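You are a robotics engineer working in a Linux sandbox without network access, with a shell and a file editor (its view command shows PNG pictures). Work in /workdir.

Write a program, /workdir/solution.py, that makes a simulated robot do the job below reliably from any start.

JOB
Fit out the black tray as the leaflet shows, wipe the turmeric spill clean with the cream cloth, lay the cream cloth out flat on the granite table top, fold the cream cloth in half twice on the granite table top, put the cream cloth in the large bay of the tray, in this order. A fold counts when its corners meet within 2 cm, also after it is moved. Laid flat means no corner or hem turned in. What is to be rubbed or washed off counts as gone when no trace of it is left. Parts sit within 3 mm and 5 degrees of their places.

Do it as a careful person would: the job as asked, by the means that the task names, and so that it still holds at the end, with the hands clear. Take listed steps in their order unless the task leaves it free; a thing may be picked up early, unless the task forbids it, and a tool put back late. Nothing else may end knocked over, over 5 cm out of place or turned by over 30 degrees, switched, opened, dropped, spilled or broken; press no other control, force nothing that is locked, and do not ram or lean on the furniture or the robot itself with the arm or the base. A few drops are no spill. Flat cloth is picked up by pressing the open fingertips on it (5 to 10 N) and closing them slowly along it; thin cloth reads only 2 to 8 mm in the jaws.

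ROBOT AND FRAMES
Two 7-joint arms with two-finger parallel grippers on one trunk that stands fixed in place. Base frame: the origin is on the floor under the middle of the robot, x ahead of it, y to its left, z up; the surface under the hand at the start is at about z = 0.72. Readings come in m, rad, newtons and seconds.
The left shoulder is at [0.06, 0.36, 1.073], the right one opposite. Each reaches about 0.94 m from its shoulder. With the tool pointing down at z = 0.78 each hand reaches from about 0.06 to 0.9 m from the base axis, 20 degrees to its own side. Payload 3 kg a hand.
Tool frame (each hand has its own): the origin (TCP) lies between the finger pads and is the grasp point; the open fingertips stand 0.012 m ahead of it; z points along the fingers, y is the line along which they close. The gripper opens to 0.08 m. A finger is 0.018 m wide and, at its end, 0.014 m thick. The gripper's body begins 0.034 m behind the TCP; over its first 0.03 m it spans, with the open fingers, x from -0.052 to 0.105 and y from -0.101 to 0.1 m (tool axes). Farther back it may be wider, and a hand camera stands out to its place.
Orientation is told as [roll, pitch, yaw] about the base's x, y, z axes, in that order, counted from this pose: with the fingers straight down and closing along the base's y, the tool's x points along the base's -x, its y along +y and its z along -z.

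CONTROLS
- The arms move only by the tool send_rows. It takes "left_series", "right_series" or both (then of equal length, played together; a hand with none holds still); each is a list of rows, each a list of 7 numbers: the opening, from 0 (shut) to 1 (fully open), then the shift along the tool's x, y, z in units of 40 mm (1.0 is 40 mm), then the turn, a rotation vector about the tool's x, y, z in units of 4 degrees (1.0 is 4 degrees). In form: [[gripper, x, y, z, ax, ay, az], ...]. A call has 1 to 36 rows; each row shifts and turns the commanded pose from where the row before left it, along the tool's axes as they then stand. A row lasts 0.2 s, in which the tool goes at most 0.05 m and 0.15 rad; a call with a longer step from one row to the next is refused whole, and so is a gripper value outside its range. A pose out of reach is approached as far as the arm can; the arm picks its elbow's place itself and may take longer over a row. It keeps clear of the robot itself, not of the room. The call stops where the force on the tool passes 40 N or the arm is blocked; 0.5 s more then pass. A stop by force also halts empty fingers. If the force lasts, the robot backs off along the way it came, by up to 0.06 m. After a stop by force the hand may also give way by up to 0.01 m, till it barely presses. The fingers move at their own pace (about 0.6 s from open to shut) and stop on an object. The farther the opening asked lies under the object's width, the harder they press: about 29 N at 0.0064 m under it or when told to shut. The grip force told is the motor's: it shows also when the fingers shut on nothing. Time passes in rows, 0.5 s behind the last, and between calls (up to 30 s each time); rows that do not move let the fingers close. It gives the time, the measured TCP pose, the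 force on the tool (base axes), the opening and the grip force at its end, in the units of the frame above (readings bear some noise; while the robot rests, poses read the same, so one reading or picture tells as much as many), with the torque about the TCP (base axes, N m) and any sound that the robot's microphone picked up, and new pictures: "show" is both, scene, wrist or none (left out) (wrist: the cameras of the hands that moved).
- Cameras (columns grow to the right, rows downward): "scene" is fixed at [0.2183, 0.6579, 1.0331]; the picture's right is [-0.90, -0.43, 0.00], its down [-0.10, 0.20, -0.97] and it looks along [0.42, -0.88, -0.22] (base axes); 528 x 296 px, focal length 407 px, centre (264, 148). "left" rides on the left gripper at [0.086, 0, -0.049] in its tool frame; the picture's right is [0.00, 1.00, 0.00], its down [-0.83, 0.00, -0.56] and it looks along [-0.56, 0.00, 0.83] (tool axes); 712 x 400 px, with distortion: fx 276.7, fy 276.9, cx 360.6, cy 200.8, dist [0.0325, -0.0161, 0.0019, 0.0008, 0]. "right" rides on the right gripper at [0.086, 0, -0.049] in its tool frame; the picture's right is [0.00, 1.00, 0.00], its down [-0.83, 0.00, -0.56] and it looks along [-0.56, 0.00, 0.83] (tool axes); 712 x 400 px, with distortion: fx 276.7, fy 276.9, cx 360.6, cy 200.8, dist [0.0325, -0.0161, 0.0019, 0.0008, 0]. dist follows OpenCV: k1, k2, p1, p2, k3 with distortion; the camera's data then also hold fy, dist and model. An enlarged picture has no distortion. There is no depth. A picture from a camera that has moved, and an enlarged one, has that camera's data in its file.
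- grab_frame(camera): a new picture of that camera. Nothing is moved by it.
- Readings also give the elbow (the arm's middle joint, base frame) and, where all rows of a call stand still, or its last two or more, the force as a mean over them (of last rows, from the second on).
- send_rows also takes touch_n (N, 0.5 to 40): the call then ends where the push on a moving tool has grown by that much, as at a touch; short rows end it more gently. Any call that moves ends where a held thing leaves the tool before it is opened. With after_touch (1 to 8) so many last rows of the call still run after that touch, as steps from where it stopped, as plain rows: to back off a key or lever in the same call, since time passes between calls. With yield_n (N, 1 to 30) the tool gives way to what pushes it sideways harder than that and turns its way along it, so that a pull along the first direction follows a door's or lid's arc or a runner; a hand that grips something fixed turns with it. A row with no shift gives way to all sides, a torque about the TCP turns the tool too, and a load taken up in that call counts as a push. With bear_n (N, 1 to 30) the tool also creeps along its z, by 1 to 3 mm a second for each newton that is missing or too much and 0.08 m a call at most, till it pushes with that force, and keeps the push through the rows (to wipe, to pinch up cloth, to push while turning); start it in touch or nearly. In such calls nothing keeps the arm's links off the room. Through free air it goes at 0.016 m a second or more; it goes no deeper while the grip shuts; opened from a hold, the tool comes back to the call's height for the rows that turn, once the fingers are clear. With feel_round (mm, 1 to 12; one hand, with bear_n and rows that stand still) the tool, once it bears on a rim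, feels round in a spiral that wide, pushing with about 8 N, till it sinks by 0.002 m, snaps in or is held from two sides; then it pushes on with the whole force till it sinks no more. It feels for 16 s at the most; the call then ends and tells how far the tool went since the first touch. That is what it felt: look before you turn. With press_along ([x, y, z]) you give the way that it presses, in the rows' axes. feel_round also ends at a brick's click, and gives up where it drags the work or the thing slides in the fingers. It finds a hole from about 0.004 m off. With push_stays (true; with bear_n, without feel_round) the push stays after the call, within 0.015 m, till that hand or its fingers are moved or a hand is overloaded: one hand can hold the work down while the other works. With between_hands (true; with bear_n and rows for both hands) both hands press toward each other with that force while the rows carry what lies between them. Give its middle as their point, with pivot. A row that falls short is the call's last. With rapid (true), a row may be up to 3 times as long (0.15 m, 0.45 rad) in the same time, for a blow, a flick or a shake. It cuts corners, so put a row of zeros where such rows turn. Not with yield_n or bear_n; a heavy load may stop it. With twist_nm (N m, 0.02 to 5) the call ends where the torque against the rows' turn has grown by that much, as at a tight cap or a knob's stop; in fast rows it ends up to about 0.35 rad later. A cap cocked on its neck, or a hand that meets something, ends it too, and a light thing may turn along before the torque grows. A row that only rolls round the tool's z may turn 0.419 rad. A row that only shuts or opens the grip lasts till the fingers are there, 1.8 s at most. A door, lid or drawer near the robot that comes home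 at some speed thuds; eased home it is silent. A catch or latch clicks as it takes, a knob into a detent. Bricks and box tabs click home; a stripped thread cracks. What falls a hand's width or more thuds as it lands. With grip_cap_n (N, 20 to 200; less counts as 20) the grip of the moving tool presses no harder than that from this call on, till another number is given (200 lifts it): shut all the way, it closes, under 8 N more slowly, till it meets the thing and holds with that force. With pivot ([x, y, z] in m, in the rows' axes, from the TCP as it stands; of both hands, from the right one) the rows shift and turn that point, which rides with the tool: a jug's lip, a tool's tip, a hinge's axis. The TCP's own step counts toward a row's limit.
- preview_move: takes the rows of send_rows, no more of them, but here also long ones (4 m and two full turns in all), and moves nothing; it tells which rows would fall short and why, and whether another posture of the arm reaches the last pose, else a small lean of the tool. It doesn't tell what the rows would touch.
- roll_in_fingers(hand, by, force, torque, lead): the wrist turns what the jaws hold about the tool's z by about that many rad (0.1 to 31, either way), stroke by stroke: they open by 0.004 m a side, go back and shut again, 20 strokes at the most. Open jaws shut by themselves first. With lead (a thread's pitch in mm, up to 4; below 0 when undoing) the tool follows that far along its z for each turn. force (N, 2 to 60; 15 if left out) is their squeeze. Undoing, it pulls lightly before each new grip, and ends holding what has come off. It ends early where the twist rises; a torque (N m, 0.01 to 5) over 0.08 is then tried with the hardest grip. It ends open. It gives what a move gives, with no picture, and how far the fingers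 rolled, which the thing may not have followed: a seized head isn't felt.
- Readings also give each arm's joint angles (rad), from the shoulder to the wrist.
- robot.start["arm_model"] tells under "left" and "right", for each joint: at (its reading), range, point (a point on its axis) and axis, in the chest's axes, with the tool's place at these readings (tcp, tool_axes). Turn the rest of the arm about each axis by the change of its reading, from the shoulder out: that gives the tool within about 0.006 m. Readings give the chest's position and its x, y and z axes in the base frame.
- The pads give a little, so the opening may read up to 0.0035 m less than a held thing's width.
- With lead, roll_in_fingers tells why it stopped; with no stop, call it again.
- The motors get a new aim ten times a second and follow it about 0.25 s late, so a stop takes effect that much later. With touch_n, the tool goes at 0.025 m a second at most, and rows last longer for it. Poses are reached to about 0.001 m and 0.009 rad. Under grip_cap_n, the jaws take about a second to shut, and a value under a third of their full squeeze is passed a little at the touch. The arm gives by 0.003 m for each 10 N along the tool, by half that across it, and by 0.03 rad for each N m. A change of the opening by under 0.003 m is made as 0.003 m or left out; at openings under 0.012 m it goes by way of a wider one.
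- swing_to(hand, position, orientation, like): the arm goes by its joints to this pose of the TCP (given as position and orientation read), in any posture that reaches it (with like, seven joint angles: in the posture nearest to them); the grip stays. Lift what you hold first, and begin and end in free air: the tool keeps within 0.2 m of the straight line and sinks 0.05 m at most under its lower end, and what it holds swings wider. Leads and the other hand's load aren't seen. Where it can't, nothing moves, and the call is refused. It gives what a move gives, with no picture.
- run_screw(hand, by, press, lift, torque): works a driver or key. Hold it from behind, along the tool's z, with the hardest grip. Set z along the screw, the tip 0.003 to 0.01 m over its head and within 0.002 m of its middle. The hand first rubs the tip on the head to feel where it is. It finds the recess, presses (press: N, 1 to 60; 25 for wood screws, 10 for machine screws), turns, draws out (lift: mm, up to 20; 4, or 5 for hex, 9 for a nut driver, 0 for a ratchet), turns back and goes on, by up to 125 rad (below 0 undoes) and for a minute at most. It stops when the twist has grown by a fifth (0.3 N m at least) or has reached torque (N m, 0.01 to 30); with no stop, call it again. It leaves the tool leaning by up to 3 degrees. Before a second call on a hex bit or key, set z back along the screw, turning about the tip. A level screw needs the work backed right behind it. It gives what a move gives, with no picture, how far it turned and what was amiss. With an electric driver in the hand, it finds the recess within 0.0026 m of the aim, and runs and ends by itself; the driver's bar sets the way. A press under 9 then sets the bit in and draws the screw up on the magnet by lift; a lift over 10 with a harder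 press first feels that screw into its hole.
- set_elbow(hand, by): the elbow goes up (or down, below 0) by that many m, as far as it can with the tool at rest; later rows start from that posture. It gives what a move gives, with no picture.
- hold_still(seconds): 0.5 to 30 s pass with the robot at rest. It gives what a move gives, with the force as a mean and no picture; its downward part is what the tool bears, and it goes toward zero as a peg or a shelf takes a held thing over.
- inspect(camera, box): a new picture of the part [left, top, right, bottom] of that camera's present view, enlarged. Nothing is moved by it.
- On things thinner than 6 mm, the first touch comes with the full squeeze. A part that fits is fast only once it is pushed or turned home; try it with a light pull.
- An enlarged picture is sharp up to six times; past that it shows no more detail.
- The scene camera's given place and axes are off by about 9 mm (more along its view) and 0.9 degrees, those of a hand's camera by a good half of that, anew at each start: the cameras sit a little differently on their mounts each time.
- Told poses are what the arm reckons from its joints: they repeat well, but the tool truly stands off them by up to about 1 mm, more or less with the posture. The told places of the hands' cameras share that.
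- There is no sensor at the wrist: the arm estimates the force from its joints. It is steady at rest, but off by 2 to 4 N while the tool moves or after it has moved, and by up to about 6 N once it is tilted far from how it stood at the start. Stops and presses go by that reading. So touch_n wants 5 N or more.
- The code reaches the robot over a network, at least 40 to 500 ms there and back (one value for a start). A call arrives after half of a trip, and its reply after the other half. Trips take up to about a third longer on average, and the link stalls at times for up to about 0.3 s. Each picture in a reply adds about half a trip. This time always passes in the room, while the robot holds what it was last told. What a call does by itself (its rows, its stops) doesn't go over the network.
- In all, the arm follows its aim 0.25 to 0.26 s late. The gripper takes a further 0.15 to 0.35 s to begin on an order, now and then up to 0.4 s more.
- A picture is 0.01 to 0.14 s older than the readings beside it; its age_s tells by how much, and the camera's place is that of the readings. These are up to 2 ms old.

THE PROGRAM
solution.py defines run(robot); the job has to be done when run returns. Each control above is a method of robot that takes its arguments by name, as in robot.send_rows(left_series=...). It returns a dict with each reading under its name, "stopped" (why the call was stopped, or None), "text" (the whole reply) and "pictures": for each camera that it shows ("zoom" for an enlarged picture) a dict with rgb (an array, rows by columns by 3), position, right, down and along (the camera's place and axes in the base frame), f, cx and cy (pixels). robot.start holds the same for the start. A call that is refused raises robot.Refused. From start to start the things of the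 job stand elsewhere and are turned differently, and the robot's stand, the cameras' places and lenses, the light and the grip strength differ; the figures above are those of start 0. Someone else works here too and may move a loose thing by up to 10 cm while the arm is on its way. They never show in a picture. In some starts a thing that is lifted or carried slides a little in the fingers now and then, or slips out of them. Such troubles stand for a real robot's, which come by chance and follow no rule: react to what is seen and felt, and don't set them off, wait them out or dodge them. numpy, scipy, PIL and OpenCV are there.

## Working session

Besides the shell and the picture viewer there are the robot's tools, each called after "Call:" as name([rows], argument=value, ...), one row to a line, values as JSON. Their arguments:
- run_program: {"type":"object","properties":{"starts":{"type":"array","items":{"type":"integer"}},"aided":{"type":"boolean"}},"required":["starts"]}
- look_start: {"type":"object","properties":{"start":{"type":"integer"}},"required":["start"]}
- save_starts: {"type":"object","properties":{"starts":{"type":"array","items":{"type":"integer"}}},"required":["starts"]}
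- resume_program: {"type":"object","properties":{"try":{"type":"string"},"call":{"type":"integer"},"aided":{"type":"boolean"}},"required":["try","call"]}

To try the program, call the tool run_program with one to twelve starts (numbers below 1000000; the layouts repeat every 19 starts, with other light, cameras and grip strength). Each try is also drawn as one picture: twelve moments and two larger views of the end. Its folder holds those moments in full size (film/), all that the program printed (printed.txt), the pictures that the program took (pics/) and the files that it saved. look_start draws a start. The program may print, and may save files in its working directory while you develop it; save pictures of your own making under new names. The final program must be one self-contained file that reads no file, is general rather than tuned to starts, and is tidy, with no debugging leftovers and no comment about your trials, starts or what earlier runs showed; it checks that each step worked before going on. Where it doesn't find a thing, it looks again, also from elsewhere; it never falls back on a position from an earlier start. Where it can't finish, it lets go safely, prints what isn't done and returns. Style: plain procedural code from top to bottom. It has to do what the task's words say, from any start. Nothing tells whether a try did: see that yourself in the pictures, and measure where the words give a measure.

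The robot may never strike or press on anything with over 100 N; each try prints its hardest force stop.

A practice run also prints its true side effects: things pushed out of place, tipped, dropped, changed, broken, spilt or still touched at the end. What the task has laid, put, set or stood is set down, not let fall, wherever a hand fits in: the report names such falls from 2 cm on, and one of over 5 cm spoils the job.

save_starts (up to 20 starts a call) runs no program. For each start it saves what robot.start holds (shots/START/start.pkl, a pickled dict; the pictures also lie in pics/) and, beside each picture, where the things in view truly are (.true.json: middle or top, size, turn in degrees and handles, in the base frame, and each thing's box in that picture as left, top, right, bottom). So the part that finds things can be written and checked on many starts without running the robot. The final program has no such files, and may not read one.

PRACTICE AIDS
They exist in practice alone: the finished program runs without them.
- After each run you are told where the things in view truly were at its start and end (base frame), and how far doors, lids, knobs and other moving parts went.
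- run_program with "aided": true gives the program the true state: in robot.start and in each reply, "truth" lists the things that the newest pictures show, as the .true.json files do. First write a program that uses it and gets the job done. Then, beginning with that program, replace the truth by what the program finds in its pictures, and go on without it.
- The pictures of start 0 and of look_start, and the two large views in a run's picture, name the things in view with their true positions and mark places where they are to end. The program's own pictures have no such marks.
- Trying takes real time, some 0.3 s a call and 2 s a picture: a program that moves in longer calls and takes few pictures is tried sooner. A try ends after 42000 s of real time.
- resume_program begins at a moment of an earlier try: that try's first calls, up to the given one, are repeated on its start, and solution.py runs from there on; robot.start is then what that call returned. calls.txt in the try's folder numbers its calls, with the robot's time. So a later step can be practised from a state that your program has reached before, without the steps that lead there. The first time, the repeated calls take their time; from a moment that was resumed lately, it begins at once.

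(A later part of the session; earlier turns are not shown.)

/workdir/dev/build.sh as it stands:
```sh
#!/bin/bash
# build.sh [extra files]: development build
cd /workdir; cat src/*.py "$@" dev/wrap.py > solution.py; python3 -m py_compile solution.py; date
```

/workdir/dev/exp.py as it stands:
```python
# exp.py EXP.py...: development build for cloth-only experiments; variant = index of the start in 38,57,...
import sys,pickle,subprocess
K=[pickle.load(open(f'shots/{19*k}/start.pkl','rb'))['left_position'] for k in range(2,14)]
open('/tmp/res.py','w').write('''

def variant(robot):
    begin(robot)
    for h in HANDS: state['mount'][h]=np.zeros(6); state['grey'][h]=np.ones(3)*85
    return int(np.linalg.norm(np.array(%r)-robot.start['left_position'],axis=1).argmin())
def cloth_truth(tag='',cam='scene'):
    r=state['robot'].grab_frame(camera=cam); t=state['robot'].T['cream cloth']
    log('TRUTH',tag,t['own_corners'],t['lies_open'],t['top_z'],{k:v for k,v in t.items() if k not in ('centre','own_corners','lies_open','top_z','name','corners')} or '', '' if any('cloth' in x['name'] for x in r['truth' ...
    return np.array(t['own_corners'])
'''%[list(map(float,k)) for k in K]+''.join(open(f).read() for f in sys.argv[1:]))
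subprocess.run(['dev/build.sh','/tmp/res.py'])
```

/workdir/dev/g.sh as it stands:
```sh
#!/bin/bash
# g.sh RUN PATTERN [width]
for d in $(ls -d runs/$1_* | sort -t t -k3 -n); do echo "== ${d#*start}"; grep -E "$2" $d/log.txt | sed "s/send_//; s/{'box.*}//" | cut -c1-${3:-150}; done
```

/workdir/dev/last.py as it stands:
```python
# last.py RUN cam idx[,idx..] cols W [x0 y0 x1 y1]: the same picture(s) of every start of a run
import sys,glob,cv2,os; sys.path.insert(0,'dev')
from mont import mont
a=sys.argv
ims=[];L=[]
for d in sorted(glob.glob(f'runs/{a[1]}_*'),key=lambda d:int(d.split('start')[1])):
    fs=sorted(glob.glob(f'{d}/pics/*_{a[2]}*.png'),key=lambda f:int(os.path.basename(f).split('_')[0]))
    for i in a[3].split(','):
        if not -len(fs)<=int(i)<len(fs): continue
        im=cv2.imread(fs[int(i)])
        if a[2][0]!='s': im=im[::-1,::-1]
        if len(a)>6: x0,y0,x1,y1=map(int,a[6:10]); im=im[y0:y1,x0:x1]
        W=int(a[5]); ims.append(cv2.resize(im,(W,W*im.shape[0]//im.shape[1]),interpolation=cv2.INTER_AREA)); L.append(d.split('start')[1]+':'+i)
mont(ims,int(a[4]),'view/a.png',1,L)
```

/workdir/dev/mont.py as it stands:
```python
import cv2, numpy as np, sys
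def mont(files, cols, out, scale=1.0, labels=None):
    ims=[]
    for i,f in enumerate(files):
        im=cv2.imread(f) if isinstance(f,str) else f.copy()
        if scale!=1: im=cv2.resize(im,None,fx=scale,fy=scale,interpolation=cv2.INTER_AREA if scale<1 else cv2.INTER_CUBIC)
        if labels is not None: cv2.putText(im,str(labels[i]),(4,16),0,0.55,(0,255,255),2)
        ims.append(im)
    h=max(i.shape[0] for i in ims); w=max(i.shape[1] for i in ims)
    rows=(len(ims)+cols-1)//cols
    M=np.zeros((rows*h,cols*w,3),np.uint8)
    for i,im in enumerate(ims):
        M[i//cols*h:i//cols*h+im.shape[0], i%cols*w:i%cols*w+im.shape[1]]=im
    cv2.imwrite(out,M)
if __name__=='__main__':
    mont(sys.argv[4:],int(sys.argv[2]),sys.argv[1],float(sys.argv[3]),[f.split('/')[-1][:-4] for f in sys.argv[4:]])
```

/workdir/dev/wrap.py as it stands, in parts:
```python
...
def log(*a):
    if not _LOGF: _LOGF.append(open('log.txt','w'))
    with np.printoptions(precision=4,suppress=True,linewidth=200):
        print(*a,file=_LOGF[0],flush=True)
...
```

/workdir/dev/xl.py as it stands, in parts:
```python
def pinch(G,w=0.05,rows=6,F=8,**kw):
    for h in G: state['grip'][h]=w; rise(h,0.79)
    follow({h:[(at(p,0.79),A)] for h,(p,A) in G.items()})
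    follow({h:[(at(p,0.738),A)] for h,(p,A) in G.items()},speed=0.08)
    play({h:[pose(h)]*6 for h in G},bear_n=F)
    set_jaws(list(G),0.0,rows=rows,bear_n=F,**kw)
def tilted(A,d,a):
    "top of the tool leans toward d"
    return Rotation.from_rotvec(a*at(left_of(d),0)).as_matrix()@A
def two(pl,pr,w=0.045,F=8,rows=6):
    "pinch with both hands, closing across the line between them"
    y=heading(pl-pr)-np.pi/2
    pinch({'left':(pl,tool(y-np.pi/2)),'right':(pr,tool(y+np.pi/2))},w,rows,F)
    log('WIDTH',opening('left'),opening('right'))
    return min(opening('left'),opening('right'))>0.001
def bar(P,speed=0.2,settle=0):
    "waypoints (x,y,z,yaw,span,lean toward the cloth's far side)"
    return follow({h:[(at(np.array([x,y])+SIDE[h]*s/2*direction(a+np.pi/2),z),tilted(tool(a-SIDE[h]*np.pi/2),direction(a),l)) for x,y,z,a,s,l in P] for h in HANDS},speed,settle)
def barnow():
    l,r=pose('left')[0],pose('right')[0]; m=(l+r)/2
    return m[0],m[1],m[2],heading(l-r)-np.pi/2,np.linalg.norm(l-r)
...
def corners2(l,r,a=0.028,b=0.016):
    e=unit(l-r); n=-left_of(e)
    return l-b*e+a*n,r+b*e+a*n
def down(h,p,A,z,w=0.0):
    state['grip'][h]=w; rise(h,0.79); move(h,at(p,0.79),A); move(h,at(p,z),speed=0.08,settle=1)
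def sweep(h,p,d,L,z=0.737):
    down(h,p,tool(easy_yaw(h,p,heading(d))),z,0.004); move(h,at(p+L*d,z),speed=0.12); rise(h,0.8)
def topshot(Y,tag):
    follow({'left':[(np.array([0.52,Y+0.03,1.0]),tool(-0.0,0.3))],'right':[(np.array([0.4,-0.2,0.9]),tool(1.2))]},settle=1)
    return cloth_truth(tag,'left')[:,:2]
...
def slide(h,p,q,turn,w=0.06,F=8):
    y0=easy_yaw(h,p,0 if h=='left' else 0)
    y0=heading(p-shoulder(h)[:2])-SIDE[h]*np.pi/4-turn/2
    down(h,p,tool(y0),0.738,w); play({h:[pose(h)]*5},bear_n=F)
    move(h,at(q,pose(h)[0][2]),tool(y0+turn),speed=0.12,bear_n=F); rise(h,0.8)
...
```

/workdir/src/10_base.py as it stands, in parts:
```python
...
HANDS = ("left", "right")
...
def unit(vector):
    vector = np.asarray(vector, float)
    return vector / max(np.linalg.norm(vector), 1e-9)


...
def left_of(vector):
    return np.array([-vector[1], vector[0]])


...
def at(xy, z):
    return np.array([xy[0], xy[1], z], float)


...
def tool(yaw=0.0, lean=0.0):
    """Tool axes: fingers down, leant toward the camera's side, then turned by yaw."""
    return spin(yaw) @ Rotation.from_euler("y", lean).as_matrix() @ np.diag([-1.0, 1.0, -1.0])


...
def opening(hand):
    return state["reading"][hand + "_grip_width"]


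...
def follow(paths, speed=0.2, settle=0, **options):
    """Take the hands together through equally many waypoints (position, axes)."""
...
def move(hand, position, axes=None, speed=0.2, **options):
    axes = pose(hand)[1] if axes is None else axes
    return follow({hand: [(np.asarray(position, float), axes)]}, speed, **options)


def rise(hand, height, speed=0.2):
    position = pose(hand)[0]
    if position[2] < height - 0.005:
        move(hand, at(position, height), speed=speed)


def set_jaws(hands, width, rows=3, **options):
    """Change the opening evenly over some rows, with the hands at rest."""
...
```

Call:
run_program(starts=[38,57,76,95,114,133,152,171,190], aided=true)

```text
start 38: the program ran to its end; ended at 52 s after 24 calls; force stops 0; side effects: none; picture: runs/015_start38/film.png
truly, at the start (base frame, m): yellow rack middle [0.742, -0.272, 0.734], turned -100.0 degrees; white soap tub middle [0.706, -0.069, 0.742], turned -57.0 degrees; green scourer middle [0.601, -0.287, 0.73], turned 88.0 degrees; cream cloth middle [0.582, 0.195, 0.725], its own corners [[0.594, 0.227, 0.725], [0.382, 0.143, 0.724], [0.515, 0.233, 0.722], [0.785, 0.244, 0.721]], 57% lying open; turmeric spill middle [0.59, -0.15, 0.72], turned -90.0 degrees; granite table top top [0.65, -0.15, 0.72], turned -90.0 degrees; large bay of the tray top [0.603, -0.485, 0.724], turned -90.0 degrees; black tray middle [0.645, -0.485, 0.733], turned -90.0 degrees
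truly, at the end (base frame, m): yellow rack middle [0.742, -0.272, 0.734], turned -100.0 degrees; white soap tub middle [0.706, -0.069, 0.742], turned -57.0 degrees; green scourer middle [0.601, -0.287, 0.73], turned 88.0 degrees; cream cloth middle [0.541, 0.198, 0.722], its own corners [[0.435, 0.32, 0.738], [0.703, 0.282, 0.724], [0.629, -0.001, 0.721], [0.361, 0.073, 0.721]], 89% lying open; turmeric spill middle [0.59, -0.15, 0.72], turned -90.0 degrees; granite table top top [0.65, -0.15, 0.72], turned -90.0 degrees; large bay of the tray top [0.603, -0.485, 0.724], turned -90.0 degrees; black tray middle [0.645, -0.485, 0.733], turned -90.0 degrees

start 57: the program ran to its end; ended at 98 s after 44 calls; force stops 0; side effects: none; picture: runs/015_start57/film.png
truly, at the start (base frame, m): yellow rack middle [0.742, -0.272, 0.734], turned -100.0 degrees; white soap tub middle [0.706, -0.069, 0.742], turned -57.0 degrees; green scourer middle [0.601, -0.287, 0.73], turned 88.0 degrees; cream cloth middle [0.582, 0.195, 0.725], its own corners [[0.594, 0.227, 0.725], [0.382, 0.143, 0.724], [0.515, 0.233, 0.722], [0.785, 0.244, 0.721]], 57% lying open; turmeric spill middle [0.59, -0.15, 0.72], turned -90.0 degrees; granite table top top [0.65, -0.15, 0.72], turned -90.0 degrees; large bay of the tray top [0.602, -0.485, 0.724], turned -90.0 degrees; black tray middle [0.645, -0.485, 0.733], turned -90.0 degrees
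truly, at the end (base frame, m): yellow rack middle [0.742, -0.272, 0.734], turned -100.0 degrees; white soap tub middle [0.706, -0.069, 0.742], turned -57.0 degrees; green scourer middle [0.601, -0.287, 0.73], turned 88.0 degrees; cream cloth middle [0.57, 0.087, 0.727], its own corners [[0.631, -0.007, 0.724], [0.62, 0.006, 0.727], [0.633, -0.001, 0.721], [0.623, -0.001, 0.723]], 27% lying open; turmeric spill middle [0.59, -0.15, 0.72], turned -90.0 degrees; granite table top top [0.65, -0.15, 0.72], turned -90.0 degrees; large bay of the tray top [0.602, -0.485, 0.724], turned -90.0 degrees; black tray middle [0.645, -0.485, 0.733], turned -90.0 degrees

start 76: the program ran to its end; ended at 51 s after 24 calls; force stops 0; side effects: none; picture: runs/015_start76/film.png
truly, at the start (base frame, m): yellow rack middle [0.742, -0.272, 0.734], turned -100.0 degrees; white soap tub middle [0.706, -0.069, 0.742], turned -57.0 degrees; green scourer middle [0.601, -0.287, 0.73], turned 88.0 degrees; cream cloth middle [0.582, 0.195, 0.725], its own corners [[0.594, 0.227, 0.725], [0.382, 0.143, 0.724], [0.515, 0.233, 0.722], [0.785, 0.244, 0.721]], 57% lying open; turmeric spill middle [0.59, -0.15, 0.72], turned -90.0 degrees; granite table top top [0.65, -0.15, 0.72], turned -90.0 degrees; large bay of the tray top [0.603, -0.485, 0.724], turned -90.0 degrees; black tray middle [0.645, -0.485, 0.733], turned -90.0 degrees
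truly, at the end (base frame, m): yellow rack middle [0.742, -0.272, 0.734], turned -100.0 degrees; white soap tub middle [0.706, -0.069, 0.742], turned -57.0 degrees; green scourer middle [0.601, -0.287, 0.73], turned 88.0 degrees; cream cloth middle [0.531, 0.186, 0.725], its own corners [[0.462, 0.349, 0.737], [0.666, 0.334, 0.733], [0.604, -0.014, 0.721], [0.441, 0.036, 0.723]], 72% lying open; turmeric spill middle [0.59, -0.15, 0.72], turned -90.0 degrees; granite table top top [0.65, -0.15, 0.72], turned -90.0 degrees; large bay of the tray top [0.603, -0.485, 0.724], turned -90.0 degrees; black tray middle [0.645, -0.485, 0.733], turned -90.0 degrees

start 95: the program ran to its end; ended at 94 s after 46 calls; force stops 0; side effects: none; picture: runs/015_start95/film.png
truly, at the start (base frame, m): yellow rack middle [0.742, -0.272, 0.734], turned -100.0 degrees; white soap tub middle [0.706, -0.069, 0.742], turned -57.0 degrees; green scourer middle [0.601, -0.287, 0.73], turned 88.0 degrees; cream cloth middle [0.582, 0.195, 0.725], its own corners [[0.594, 0.227, 0.725], [0.382, 0.143, 0.724], [0.515, 0.233, 0.722], [0.785, 0.244, 0.721]], 57% lying open; turmeric spill middle [0.59, -0.15, 0.72], turned -90.0 degrees; granite table top top [0.65, -0.15, 0.72], turned -90.0 degrees; large bay of the tray top [0.602, -0.485, 0.724], turned -90.0 degrees; black tray middle [0.645, -0.485, 0.733], turned -90.0 degrees
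truly, at the end (base frame, m): yellow rack middle [0.742, -0.272, 0.734], turned -100.0 degrees; white soap tub middle [0.706, -0.069, 0.742], turned -57.0 degrees; green scourer middle [0.601, -0.287, 0.73], turned 88.0 degrees; cream cloth middle [0.607, 0.283, 0.732], its own corners [[0.683, 0.231, 0.721], [0.668, 0.194, 0.721], [0.657, 0.191, 0.726], [0.657, 0.198, 0.732]], 27% lying open; turmeric spill middle [0.59, -0.15, 0.72], turned -90.0 degrees; granite table top top [0.65, -0.15, 0.72], turned -90.0 degrees; large bay of the tray top [0.602, -0.485, 0.724], turned -90.0 degrees; black tray middle [0.645, -0.485, 0.733], turned -90.0 degrees

start 114: the program ran to its end; ended at 53 s after 24 calls; force stops 0; side effects: none; picture: runs/015_start114/film.png
truly, at the start (base frame, m): yellow rack middle [0.742, -0.272, 0.734], turned -100.0 degrees; white soap tub middle [0.706, -0.069, 0.742], turned -57.0 degrees; green scourer middle [0.601, -0.287, 0.73], turned 88.0 degrees; cream cloth middle [0.582, 0.195, 0.725], its own corners [[0.594, 0.227, 0.725], [0.382, 0.143, 0.724], [0.515, 0.233, 0.722], [0.785, 0.244, 0.721]], 57% lying open; turmeric spill middle [0.59, -0.15, 0.72], turned -90.0 degrees; granite table top top [0.65, -0.15, 0.72], turned -90.0 degrees; large bay of the tray top [0.603, -0.485, 0.724], turned -90.0 degrees; black tray middle [0.645, -0.485, 0.733], turned -90.0 degrees; leaflet middle [0.934, -0.135, 0.853], turned -96.0 degrees
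truly, at the end (base frame, m): yellow rack middle [0.742, -0.272, 0.734], turned -100.0 degrees; white soap tub middle [0.706, -0.069, 0.742], turned -57.0 degrees; green scourer middle [0.601, -0.287, 0.73], turned 88.0 degrees; cream cloth middle [0.535, 0.202, 0.725], its own corners [[0.466, 0.337, 0.728], [0.674, 0.262, 0.738], [0.582, 0.002, 0.721], [0.435, 0.073, 0.723]], 65% lying open; turmeric spill middle [0.59, -0.15, 0.72], turned -90.0 degrees; granite table top top [0.65, -0.15, 0.72], turned -90.0 degrees; large bay of the tray top [0.603, -0.485, 0.724], turned -90.0 degrees; black tray middle [0.645, -0.485, 0.733], turned -90.0 degrees

start 133: the program ran to its end; ended at 108 s after 46 calls; force stops 0; side effects: none; picture: runs/015_start133/film.png
truly, at the start (base frame, m): yellow rack middle [0.742, -0.272, 0.734], turned -100.0 degrees; white soap tub middle [0.706, -0.069, 0.742], turned -57.0 degrees; green scourer middle [0.601, -0.287, 0.73], turned 88.0 degrees; cream cloth middle [0.582, 0.195, 0.725], its own corners [[0.594, 0.227, 0.725], [0.382, 0.143, 0.724], [0.515, 0.233, 0.722], [0.785, 0.244, 0.721]], 57% lying open; turmeric spill middle [0.59, -0.15, 0.72], turned -90.0 degrees; granite table top top [0.65, -0.15, 0.72], turned -90.0 degrees; large bay of the tray top [0.602, -0.485, 0.724], turned -90.0 degrees; black tray middle [0.645, -0.485, 0.733], turned -90.0 degrees; leaflet middle [0.934, -0.135, 0.853], turned -96.0 degrees
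truly, at the end (base frame, m): yellow rack middle [0.742, -0.272, 0.734], turned -100.0 degrees; white soap tub middle [0.706, -0.069, 0.742], turned -57.0 degrees; green scourer middle [0.601, -0.287, 0.73], turned 88.0 degrees; cream cloth middle [0.563, 0.268, 0.733], its own corners [[0.569, 0.264, 0.722], [0.61, 0.222, 0.726], [0.54, 0.149, 0.721], [0.493, 0.211, 0.727]], 27% lying open; turmeric spill middle [0.59, -0.15, 0.72], turned -90.0 degrees; granite table top top [0.65, -0.15, 0.72], turned -90.0 degrees; large bay of the tray top [0.602, -0.485, 0.724], turned -90.0 degrees; black tray middle [0.645, -0.485, 0.733], turned -90.0 degrees

start 152: the program ran to its end; ended at 56 s after 24 calls; force stops 0; side effects: none; picture: runs/015_start152/film.png
truly, at the start (base frame, m): yellow rack middle [0.742, -0.272, 0.734], turned -100.0 degrees; white soap tub middle [0.706, -0.069, 0.742], turned -57.0 degrees; green scourer middle [0.601, -0.287, 0.73], turned 88.0 degrees; cream cloth middle [0.582, 0.195, 0.725], its own corners [[0.594, 0.227, 0.725], [0.382, 0.143, 0.724], [0.515, 0.233, 0.722], [0.785, 0.244, 0.721]], 57% lying open; turmeric spill middle [0.59, -0.15, 0.72], turned -90.0 degrees; granite table top top [0.65, -0.15, 0.72], turned -90.0 degrees; large bay of the tray top [0.603, -0.485, 0.724], turned -90.0 degrees; black tray middle [0.645, -0.485, 0.733], turned -90.0 degrees
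truly, at the end (base frame, m): yellow rack middle [0.742, -0.272, 0.734], turned -100.0 degrees; white soap tub middle [0.706, -0.069, 0.742], turned -57.0 degrees; green scourer middle [0.601, -0.287, 0.73], turned 88.0 degrees; cream cloth middle [0.527, 0.18, 0.728], its own corners [[0.457, 0.138, 0.722], [0.589, 0.337, 0.735], [0.604, 0.052, 0.726], [0.455, 0.074, 0.723]], 53% lying open; turmeric spill middle [0.59, -0.15, 0.72], turned -90.0 degrees; granite table top top [0.65, -0.15, 0.72], turned -90.0 degrees; large bay of the tray top [0.603, -0.485, 0.724], turned -90.0 degrees; black tray middle [0.645, -0.485, 0.733], turned -90.0 degrees

start 171: the program ran to its end; ended at 88 s after 44 calls; force stops 1, the hardest at 57 N; side effects: none; picture: runs/015_start171/film.png
truly, at the start (base frame, m): yellow rack middle [0.742, -0.272, 0.734], turned -100.0 degrees; white soap tub middle [0.706, -0.069, 0.742], turned -57.0 degrees; green scourer middle [0.601, -0.287, 0.73], turned 88.0 degrees; cream cloth middle [0.582, 0.195, 0.725], its own corners [[0.594, 0.227, 0.725], [0.382, 0.143, 0.724], [0.515, 0.233, 0.722], [0.785, 0.244, 0.721]], 57% lying open; turmeric spill middle [0.59, -0.15, 0.72], turned -90.0 degrees; granite table top top [0.65, -0.15, 0.72], turned -90.0 degrees; large bay of the tray top [0.602, -0.485, 0.724], turned -90.0 degrees; black tray middle [0.645, -0.485, 0.733], turned -90.0 degrees
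truly, at the end (base frame, m): yellow rack middle [0.742, -0.272, 0.734], turned -100.0 degrees; white soap tub middle [0.706, -0.069, 0.742], turned -57.0 degrees; green scourer middle [0.601, -0.287, 0.73], turned 88.0 degrees; cream cloth middle [0.579, 0.086, 0.727], its own corners [[0.641, -0.012, 0.721], [0.616, -0.01, 0.738], [0.637, 0.006, 0.721], [0.632, 0.009, 0.723]], 26% lying open; turmeric spill middle [0.59, -0.15, 0.72], turned -90.0 degrees; granite table top top [0.65, -0.15, 0.72], turned -90.0 degrees; large bay of the tray top [0.602, -0.485, 0.724], turned -90.0 degrees; black tray middle [0.645, -0.485, 0.733], turned -90.0 degrees

start 190: the program ran to its end; ended at 52 s after 24 calls; force stops 0; side effects: none; picture: runs/015_start190/film.png
truly, at the start (base frame, m): yellow rack middle [0.742, -0.272, 0.734], turned -100.0 degrees; white soap tub middle [0.706, -0.069, 0.742], turned -57.0 degrees; green scourer middle [0.601, -0.287, 0.73], turned 88.0 degrees; cream cloth middle [0.582, 0.195, 0.725], its own corners [[0.594, 0.227, 0.725], [0.382, 0.143, 0.724], [0.515, 0.233, 0.722], [0.785, 0.244, 0.721]], 57% lying open; turmeric spill middle [0.59, -0.15, 0.72], turned -90.0 degrees; granite table top top [0.65, -0.15, 0.72], turned -90.0 degrees; large bay of the tray top [0.603, -0.485, 0.724], turned -90.0 degrees; black tray middle [0.645, -0.485, 0.733], turned -90.0 degrees
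truly, at the end (base frame, m): yellow rack middle [0.742, -0.272, 0.734], turned -100.0 degrees; white soap tub middle [0.706, -0.069, 0.742], turned -57.0 degrees; green scourer middle [0.601, -0.287, 0.73], turned 88.0 degrees; cream cloth middle [0.532, 0.107, 0.732], its own corners [[0.482, 0.245, 0.721], [0.533, 0.285, 0.728], [0.625, 0.06, 0.721], [0.458, 0.085, 0.721]], 40% lying open; turmeric spill middle [0.59, -0.15, 0.72], turned -90.0 degrees; granite table top top [0.65, -0.15, 0.72], turned -90.0 degrees; large bay of the tray top [0.603, -0.485, 0.724], turned -90.0 degrees; black tray middle [0.645, -0.485, 0.733], turned -90.0 degrees
```

```bash
cd /workdir; dev/g.sh 015 "VARI|WIDTH|free|turned|fold|stopped|Error|reach" 260; python3 dev/last.py 015 l 1,2,3,4 8 220 156 40 556 400
```

```text
== 38
WIDTH 0.0014 0.0025
  #13 29.3   L [0.7007, 0.2697, 0.7523] [-0.293, -0.002, -1.571] F[-1.5, 0.6, -0.2] w0.0014 R [0.6953, 0.0309, 0.7549] [0.297, -0.002, 1.576] F[-0.9, -0.3, 0.0] w0.0025  right hand out of reach, approached as far as the arm can: row 15 (row 15: the arm is stre
  #15 32.0   L [0.7077, 0.2703, 0.7696] [-0.295, -0.003, -1.57] F[-0.8, 3.3, -0.4] w0.0396 R [0.6957, 0.0305, 0.7583] [0.297, -0.004, 1.576] F[-0.8, 0.6, -0.5] w0.0403  right hand out of reach, approached as far as the arm can: row 1 (row 1: the arm is stretch
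TRUTH free [[0.676, 0.284, 0.743], [0.672, 0.014, 0.724], [0.379, 0.06, 0.721], [0.425, 0.335, 0.721]] 0.9 0.749  
TRUTH turned [[0.435, 0.32, 0.738], [0.703, 0.282, 0.724], [0.629, -0.001, 0.721], [0.361, 0.073, 0.721]] 0.89 0.747  
== 57
WIDTH 0.005 0.0108
  #13 30.7   L [0.7002, 0.2718, 0.7508] [-0.3, -0.003, -1.565] F[-0.2, -1.7, 1.4] w0.0018 R [0.6947, 0.0291, 0.7537] [0.3, 0.0, 1.571] F[0.4, 2.7, -0.9] w0.0024  right hand out of reach, approached as far as the arm can: row 15 (row 15: the arm is stretched; s
  #15 33.4   L [0.7066, 0.2719, 0.768] [-0.302, -0.004, -1.566] F[-0.7, 0.9, 1.2] w0.0398 R [0.696, 0.0287, 0.7561] [0.299, 0.0, 1.571] F[0.1, 0.7, 1.3] w0.0404  right hand out of reach, approached as far as the arm can: row 1 (row 1: the arm is stretched; sho
TRUTH free [[0.727, 0.289, 0.734], [0.721, 0.02, 0.74], [0.369, 0.021, 0.721], [0.378, 0.299, 0.721]] 0.99 0.74  
TRUTH turned [[0.427, 0.366, 0.732], [0.693, 0.314, 0.74], [0.638, -0.029, 0.721], [0.366, 0.022, 0.721]] 1.0 0.74  
WIDTH 0.0022 0.0018
TRUTH fold1 [[0.658, 0.332, 0.726], [0.644, 0.339, 0.721], [0.633, -0.016, 0.721], [0.623, -0.016, 0.726]] 0.51 0.743  
WIDTH 0.0074
TRUTH fold2 [[0.631, -0.007, 0.724], [0.62, 0.006, 0.727], [0.633, -0.001, 0.721], [0.623, -0.001, 0.723]] 0.27 0.769  
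== 76
  #10 18.9  {'bear_n': 8} L [0.5264, 0.3637, 0.7351] [0.003, 0.002, -2.143] F[-0.1, -1.1, 3.3] w0.0076 R [0.3985, 0.1643, 0.734] [-0.002, -0.009, 1.007] F[-1.0, -0.3, 4.7] w0.0064 stopped in row 5 (left hand): the held thing left the tool; the commanded pose i
WIDTH 0.0076 0.0064
  #13 27.6   L [0.6995, 0.2698, 0.7501] [-0.305, 0.002, -1.574] F[0.4, -1.2, -0.7] w0.0023 R [0.6938, 0.0311, 0.7535] [0.298, -0.002, 1.574] F[-1.7, -0.1, 3.0] w0.0018  right hand out of reach, approached as far as the arm can: row 15 (row 15: the arm is stret
  #15 30.5   L [0.7062, 0.2697, 0.768] [-0.305, 0.002, -1.576] F[0.0, -1.2, -0.1] w0.0405 R [0.6956, 0.0295, 0.7577] [0.298, -0.002, 1.573] F[-0.7, -1.0, 1.4] w0.0398  right hand out of reach, approached as far as the arm can: row 1 (row 1: the arm is stretche
TRUTH free [[0.685, 0.296, 0.744], [0.727, 0.03, 0.733], [0.371, 0.038, 0.721], [0.387, 0.204, 0.723]] 0.83 0.75  
TRUTH turned [[0.462, 0.349, 0.737], [0.666, 0.334, 0.733], [0.604, -0.014, 0.721], [0.441, 0.036, 0.723]] 0.72 0.757  
== 95
WIDTH 0.0056 0.0107
  #13 30.7   L [0.6991, 0.2699, 0.7499] [-0.3, 0.004, -1.567] F[-1.0, 0.4, 1.1] w0.0019 R [0.6945, 0.0293, 0.7522] [0.298, 0.002, 1.569] F[-2.9, -0.1, -0.9] w0.0019  right hand out of reach, approached as far as the arm can: row 15 (row 15: the arm is stretche
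  #15 33.0   L [0.7067, 0.2707, 0.7672] [-0.302, 0.002, -1.567] F[-0.8, 0.5, 1.0] w0.04 R [0.6971, 0.0278, 0.7609] [0.297, 0.0, 1.569] F[-0.9, 0.5, -0.3] w0.0396  right hand out of reach, approached as far as the arm can: row 1 (row 1: the arm is stretched; sh
TRUTH free [[0.715, 0.285, 0.737], [0.742, 0.017, 0.721], [0.383, -0.013, 0.721], [0.367, 0.269, 0.721]] 1.0 0.741  
TRUTH turned [[0.409, 0.353, 0.734], [0.68, 0.337, 0.721], [0.657, -0.02, 0.721], [0.378, 0.007, 0.721]] 0.99 0.737  
WIDTH 0.0056 0.0019
TRUTH fold1 [[0.676, 0.333, 0.724], [0.672, 0.341, 0.721], [0.644, -0.019, 0.721], [0.642, -0.012, 0.723]] 0.52 0.74  
WIDTH 0.0044
TRUTH fold2 [[0.683, 0.231, 0.721], [0.668, 0.194, 0.721], [0.657, 0.191, 0.726], [0.657, 0.198, 0.732]] 0.27 0.758  
== 114
WIDTH 0.0022 0.0022
  #13 31.3   L [0.7014, 0.2691, 0.7506] [-0.298, -0.003, -1.572] F[0.2, -1.5, 0.5] w0.002 R [0.6957, 0.0278, 0.7533] [0.298, 0.0, 1.571] F[1.4, 2.7, -0.2] w0.0022  right hand out of reach, approached as far as the arm can: row 15 (row 15: the arm is stretched;
  #15 34.0   L [0.7083, 0.271, 0.7693] [-0.299, -0.004, -1.572] F[0.5, -1.3, -1.6] w0.04 R [0.6967, 0.0272, 0.7583] [0.298, 0.0, 1.572] F[1.0, -0.6, -1.0] w0.0403  right hand out of reach, approached as far as the arm can: row 1 (row 1: the arm is stretched; s
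TRUTH free [[0.685, 0.281, 0.731], [0.664, 0.017, 0.738], [0.38, 0.049, 0.721], [0.411, 0.203, 0.723]] 0.74 0.75  
TRUTH turned [[0.466, 0.337, 0.728], [0.674, 0.262, 0.738], [0.582, 0.002, 0.721], [0.435, 0.073, 0.723]] 0.65 0.757  
== 133
WIDTH 0.0021 0.0108
  #13 35.7   L [0.7, 0.2706, 0.7502] [-0.296, 0.004, -1.569] F[-0.2, 1.8, 0.0] w0.0021 R [0.6929, 0.0306, 0.7534] [0.303, 0.004, 1.57] F[1.1, -0.2, -0.3] w0.0024  right hand out of reach, approached as far as the arm can: row 15 (row 15: the arm is stretched; 
  #15 38.9   L [0.7069, 0.2707, 0.7684] [-0.3, 0.0, -1.569] F[-0.7, 1.8, -0.4] w0.0402 R [0.694, 0.03, 0.7567] [0.3, 0.003, 1.571] F[1.3, 0.4, 0.2] w0.0405  right hand out of reach, approached as far as the arm can: row 1 (row 1: the arm is stretched; short by
TRUTH free [[0.735, 0.287, 0.734], [0.723, 0.018, 0.736], [0.366, 0.026, 0.721], [0.384, 0.306, 0.721]] 0.99 0.736  
TRUTH turned [[0.428, 0.366, 0.733], [0.693, 0.316, 0.735], [0.64, -0.032, 0.721], [0.367, 0.022, 0.721]] 0.99 0.735  
WIDTH 0.0024 0.0018
TRUTH fold1 [[0.626, 0.328, 0.725], [0.687, 0.32, 0.732], [0.627, -0.032, 0.721], [0.549, -0.002, 0.724]] 0.51 0.744  
WIDTH 0.003
TRUTH fold2 [[0.569, 0.264, 0.722], [0.61, 0.222, 0.726], [0.54, 0.149, 0.721], [0.493, 0.211, 0.727]] 0.27 0.758  
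== 152
WIDTH 0.0066 0.0029
  #11 26.7   L [0.5504, 0.352, 0.8144] [-0.007, 0.002, -2.138] F[-0.6, 0.0, 0.5] w0.0 R [0.4198, 0.1484, 0.8125] [0.005, -0.002, 1.003] F[0.7, 1.2, 0.9] w0.0029 stopped in row 3 (left hand): the held thing left the tool; the commanded pose is now the measured 
  #13 32.3   L [0.7002, 0.2692, 0.7511] [-0.297, -0.002, -1.571] F[-0.4, -1.2, 2.6] w0.0 R [0.6948, 0.0296, 0.7545] [0.298, 0.002, 1.571] F[0.9, 0.6, 1.1] w0.0029  right hand out of reach, approached as far as the arm can: row 21 (row 21: the arm is stretched;
  #15 35.2   L [0.7075, 0.2698, 0.7682] [-0.302, -0.002, -1.571] F[0.2, 0.5, 2.5] w0.04 R [0.6976, 0.0292, 0.7636] [0.295, -0.002, 1.571] F[0.0, -0.2, -0.6] w0.0398  right hand out of reach, approached as far as the arm can: row 1 (row 1: the arm is stretched;
TRUTH free [[0.466, 0.106, 0.722], [0.682, 0.016, 0.736], [0.448, -0.08, 0.721], [0.417, 0.119, 0.721]] 0.49 0.766  
TRUTH turned [[0.457, 0.138, 0.722], [0.589, 0.337, 0.735], [0.604, 0.052, 0.726], [0.455, 0.074, 0.723]] 0.53 0.755  
== 171
WIDTH 0.0019 0.01
  #13 24.6   L [0.7004, 0.2683, 0.7515] [-0.298, -0.002, -1.574] F[-0.3, -1.7, 1.6] w0.0019 R [0.6961, 0.028, 0.7552] [0.298, 0.002, 1.564] F[-2.0, 0.1, 1.4] w0.0024  right hand out of reach, approached as far as the arm can: row 15 (row 15: the arm is stretch
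  #15 27.1   L [0.7074, 0.2694, 0.7674] [-0.298, -0.002, -1.574] F[0.4, -1.0, -1.0] w0.0398 R [0.6972, 0.0279, 0.7583] [0.295, 0.002, 1.572] F[-1.3, -0.7, 0.3] w0.0403  right hand out of reach, approached as far as the arm can: row 1 (row 1: the arm is stretch
TRUTH free [[0.733, 0.285, 0.736], [0.725, 0.016, 0.736], [0.369, 0.023, 0.721], [0.386, 0.304, 0.721]] 0.99 0.739  
TRUTH turned [[0.417, 0.363, 0.734], [0.686, 0.327, 0.736], [0.647, -0.024, 0.721], [0.371, 0.016, 0.721]] 0.99 0.736  
  #27 51.5  {'bear_n': 8} L [0.4376, 0.3443, 0.7345] [0.004, 0.0, -1.698] F[1.0, -1.7, 0.7] w0.0348 R [0.3959, 0.0293, 0.7343] [-0.002, 0.001, 1.438] F[-2.2, 0.0, 3.2] w0.0354 stopped in row 6 (left hand): the force on the tool passed its limit at 57 N (the re
WIDTH 0.0024 0.0019
TRUTH fold1 [[0.689, 0.325, 0.732], [0.672, 0.337, 0.721], [0.637, -0.021, 0.721], [0.633, -0.016, 0.731]] 0.53 0.738  
WIDTH 0.0037
TRUTH fold2 [[0.641, -0.012, 0.721], [0.616, -0.01, 0.738], [0.637, 0.006, 0.721], [0.632, 0.009, 0.723]] 0.26 0.768  
== 190
WIDTH 0.0065 0.0024
  #11 25.4   L [0.5559, 0.3482, 0.8319] [0.002, 0.004, -2.152] F[-0.2, -0.5, -1.1] w0.0 R [0.4247, 0.1468, 0.8309] [0.002, 0.003, 0.986] F[-0.6, -1.0, -0.2] w0.0024 stopped in row 3 (left hand): the held thing left the tool; the commanded pose is now the measu
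  #13 30.8   L [0.6988, 0.2696, 0.7495] [-0.304, 0.002, -1.567] F[-0.7, 0.1, -1.2] w0.0 R [0.6939, 0.0305, 0.754] [0.302, -0.002, 1.574] F[-2.8, -1.0, 0.4] w0.0024  right hand out of reach, approached as far as the arm can: row 21 (row 21: the arm is stretched
  #15 33.5   L [0.7076, 0.2691, 0.7682] [-0.304, 0.0, -1.567] F[-1.2, 0.9, -0.7] w0.0401 R [0.6949, 0.0307, 0.7581] [0.3, -0.002, 1.573] F[-2.4, -1.2, 0.9] w0.0403  right hand out of reach, approached as far as the arm can: row 1 (row 1: the arm is stretched; 
TRUTH free [[0.666, 0.093, 0.721], [0.707, 0.042, 0.728], [0.491, -0.066, 0.721], [0.501, 0.1, 0.721]] 0.4 0.768  
TRUTH turned [[0.482, 0.245, 0.721], [0.533, 0.285, 0.728], [0.625, 0.06, 0.721], [0.458, 0.085, 0.721]] 0.4 0.769  
```

View /workdir/view/a.png

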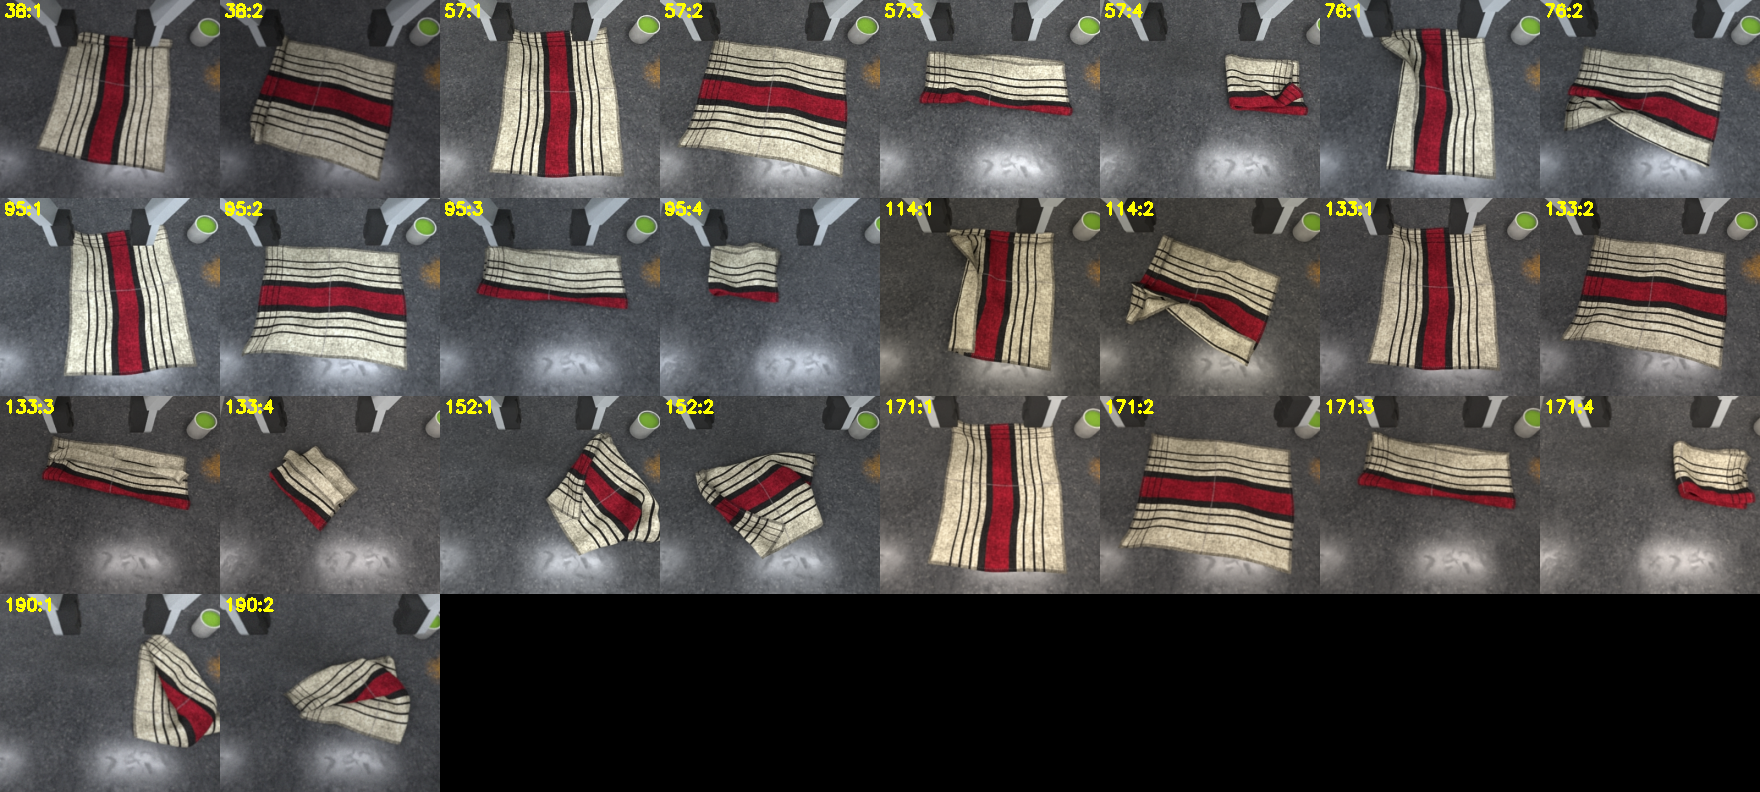

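```bash
cd /workdir && grep "#27" runs/015_start171/log.txt | cut -c200-700; grep -h "pinched" runs/015_start{57,95,133,171}/log.txt | cut -c1-120
cat >> dev/xl.py <<'EOF'
def stretch(Y=0.13,lean=0.15,zend=0.745):
    x,y,z,a,s=barnow(); s+=0.003
    if not bar([(x+0.05*np.cos(a),y+0.05*np.sin(a),0.88,a,s,0),(0.46,Y,1.08,0,s,0),(0.33,Y,1.08,0,s,0)],settle=4): raise RuntimeError('lost')
    cloth_truth('hang')
    bar([(0.37,Y,1.04,0,s,0),(0.45,Y,0.99,0,s,0),(0.645,Y,0.78,0,s,lean),(0.68,Y,zend,0,s,lean)])
    set_jaws(HANDS,0.04,rows=1); bar([(0.735,Y,zend,0,s,0),(0.735,Y,0.81,0,s,0)],0.12)
    return topshot(Y,'free')
def mid1(c,w=0.045,comb=0.01,lean=0.15):
    l,r=(c[0]+c[1])/2,(c[2]+c[3])/2; e=unit(l-r)
    if not two(l-0.018*e,r+0.018*e,w=w): return False
    cloth_truth('pinched','left')
    x,y,z,t,s=barnow(); z=0.732+0.14-w/2
    bar([(x,y,z-0.03,t,s,0),(0.42,y,z+0.02,0,s,0)],0.12,settle=2); cloth_truth('hung1')
    bar([(0.45,y,z-comb,0,s,0),(0.51,y,z-2*comb,0,s,0),(0.64,y,0.755,0,s,lean),(0.66,y,0.745,0,s,lean)],0.15); cloth_truth('laid1','left')
    set_jaws(HANDS,0.04,rows=1); bar([(0.67,y,0.82,0,s,0)],0.12)
    return True
def mid2(h,m,w=0.06,comb=0.012,lean=0.15):
    d=np.array([0,-1.]); A=tool(0)
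    pinch({h:(m,A)},w,10,9); log('WIDTH',opening(h))
    if opening(h)<0.001: rise(h,0.8); return False
    cloth_truth('pinched',h)
    z=0.732+0.175-w/2; m2=np.array([0.53,0.2])
    follow({h:[(at(m,z+0.02),A),(at(m2,z+0.02),A)]},0.12,settle=2); cloth_truth('hung2')
    B=tilted(A,d,lean); m=m2
    follow({h:[(at(m+0.03*d,z-comb),A),(at(m+0.1*d,z-2*comb),A),(at(m+0.25*d,0.765),B),(at(m+0.27*d,0.75),B)]},0.15); cloth_truth('laid2',h)
    set_jaws([h],0.06,rows=1); move(h,at(m+0.28*d,0.83),speed=0.1)
    move(h,(0.55,0.0,0.92),tool(0,0.3),settle=1)
    return True
def stow(c,F,w=0.06,a=0.012):
    h='right'; A=tool(0); m=np.array([0.53,c.mean(0)[1]-0.16+a])
    if F: pinch({h:(m,A)},w,8,F)
    else: down(h,m,A,0.739,w); set_jaws([h],0.0,rows=4)
    log('WIDTH',opening(h)); cloth_truth('pinched',h)
    B=tool(np.pi/2)
    follow({h:[(at(m+[0,0.07],0.86),A),(at(m+[0,0.07],0.91),A)]},0.12)
    follow({h:[(np.array([0.44,-0.485,0.91]),B)]},0.2,settle=3); cloth_truth('hung3')
    follow({h:[(np.array([x,-0.485,z]),B) for x,z in ((0.47,0.865),(0.53,0.84),(0.62,0.79),(0.665,0.765),(0.665,0.757))]},0.12); cloth_truth('laid3',h)
    set_jaws([h],0.05,rows=1); rise(h,0.84,0.1); move(h,(0.62,-0.485,0.92),tool(0,0.3),settle=1); cloth_truth('stowed',h)
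EOF
cat > dev/x9.py <<'EOF'
def run(robot):
    v=variant(robot); h='left'
    c=cloth_truth()[:,:2]
    m=(c[1]+c[3])/2; n=left_of(c[3]-m); d=unit(m+n-c[0])
    sweep(h,np.array([0.525,0.19]),d,0.16)
    c=topshot(0.2,'opened')
    if not two(*corners2(c[0],c[1],0.025),w=0.04): return
    c=stretch()
    slide(h,c.mean(0),np.array([0.54,0.17]),np.pi/2+0.1,0.07); c=topshot(0.15,'turned')
    if robot.T['cream cloth']['lies_open']<0.9: return
    if not mid1(c,[0.045,0.06][v%2]): return
    c=topshot(0.15,'fold1'); follow({'left':[(np.array([0.45,0.45,0.95]),tool(0))]})
    e=unit(c[1]-c[2]); n=left_of(e)
    if not mid2('right',c.mean(0)+0.065*n,[0.06,0.06,0.078,0.078][v%4]): return
    c=cloth_truth('fold2','right')[:,:2]
    stow(c,[5,0,8][v%3])
EOF
python3 dev/exp.py dev/xl.py dev/x9.py
cat > dev/gaps.py <<'EOF'
# gaps.py RUN [pattern]: corner gaps in mm at each logged truth
import sys,glob,re,json,numpy as np
pat=sys.argv[2] if len(sys.argv)>2 else '.'
for d in sorted(glob.glob(f'runs/{sys.argv[1]}_*'),key=lambda d:int(d.split('start')[1])):
    out=[]
    for l in open(d+'/log.txt'):
        m=re.match(r'TRUTH (\w*) (\[\[.*?\]\]) (\S+)',l)
        if l.startswith('WIDTH'): out.append('w'+'/'.join('%.1f'%(1000*float(x)) for x in l.split()[1:]))
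        if 'stopped in' in l: out.append('STOP:'+l.split('hand): ')[-1][:45])
        if 'out of reach' in l: out.append('REACH')
        if m and re.search(pat,m[1]):
            c=np.array(json.loads(m[2]))*1000; D=np.linalg.norm(c[:,None]-c,axis=2)
            out.append(m[1]+(' %.0f'%D.max() if D.max()<150 else ' %.0f,%.0f'%(D[0,1],D[2,3]) if D[0,1]+D[2,3]<200 else ' '+m[3]))
    print(d.split('start')[1],' | '.join(out))
EOF
```

```text
left hand): the force on the tool passed its limit at 57 N (the readings are from after the stop); the commanded pose is now the measured one stops so far: 1, the hardest at 57 N
TRUTH pinched [[0.449, 0.363, 0.721], [0.637, 0.337, 0.739], [0.629, -0.015, 0.721], [0.383, 0.022, 0.721]] 0.88 0.742  
TRUTH pinched [[0.43, 0.355, 0.732], [0.667, 0.34, 0.721], [0.644, -0.019, 0.721], [0.395, 0.008, 0.72]] 0.94 0.739  
TRUTH pinched [[0.449, 0.36, 0.72], [0.685, 0.319, 0.736], [0.626, -0.032, 0.721], [0.381, 0.022, 0.721]] 0.97 0.736  
TRUTH pinched [[0.439, 0.357, 0.721], [0.668, 0.333, 0.736], [0.635, -0.021, 0.721], [0.384, 0.017, 0.721]] 0.95 0.736  
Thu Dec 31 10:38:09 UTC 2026
```

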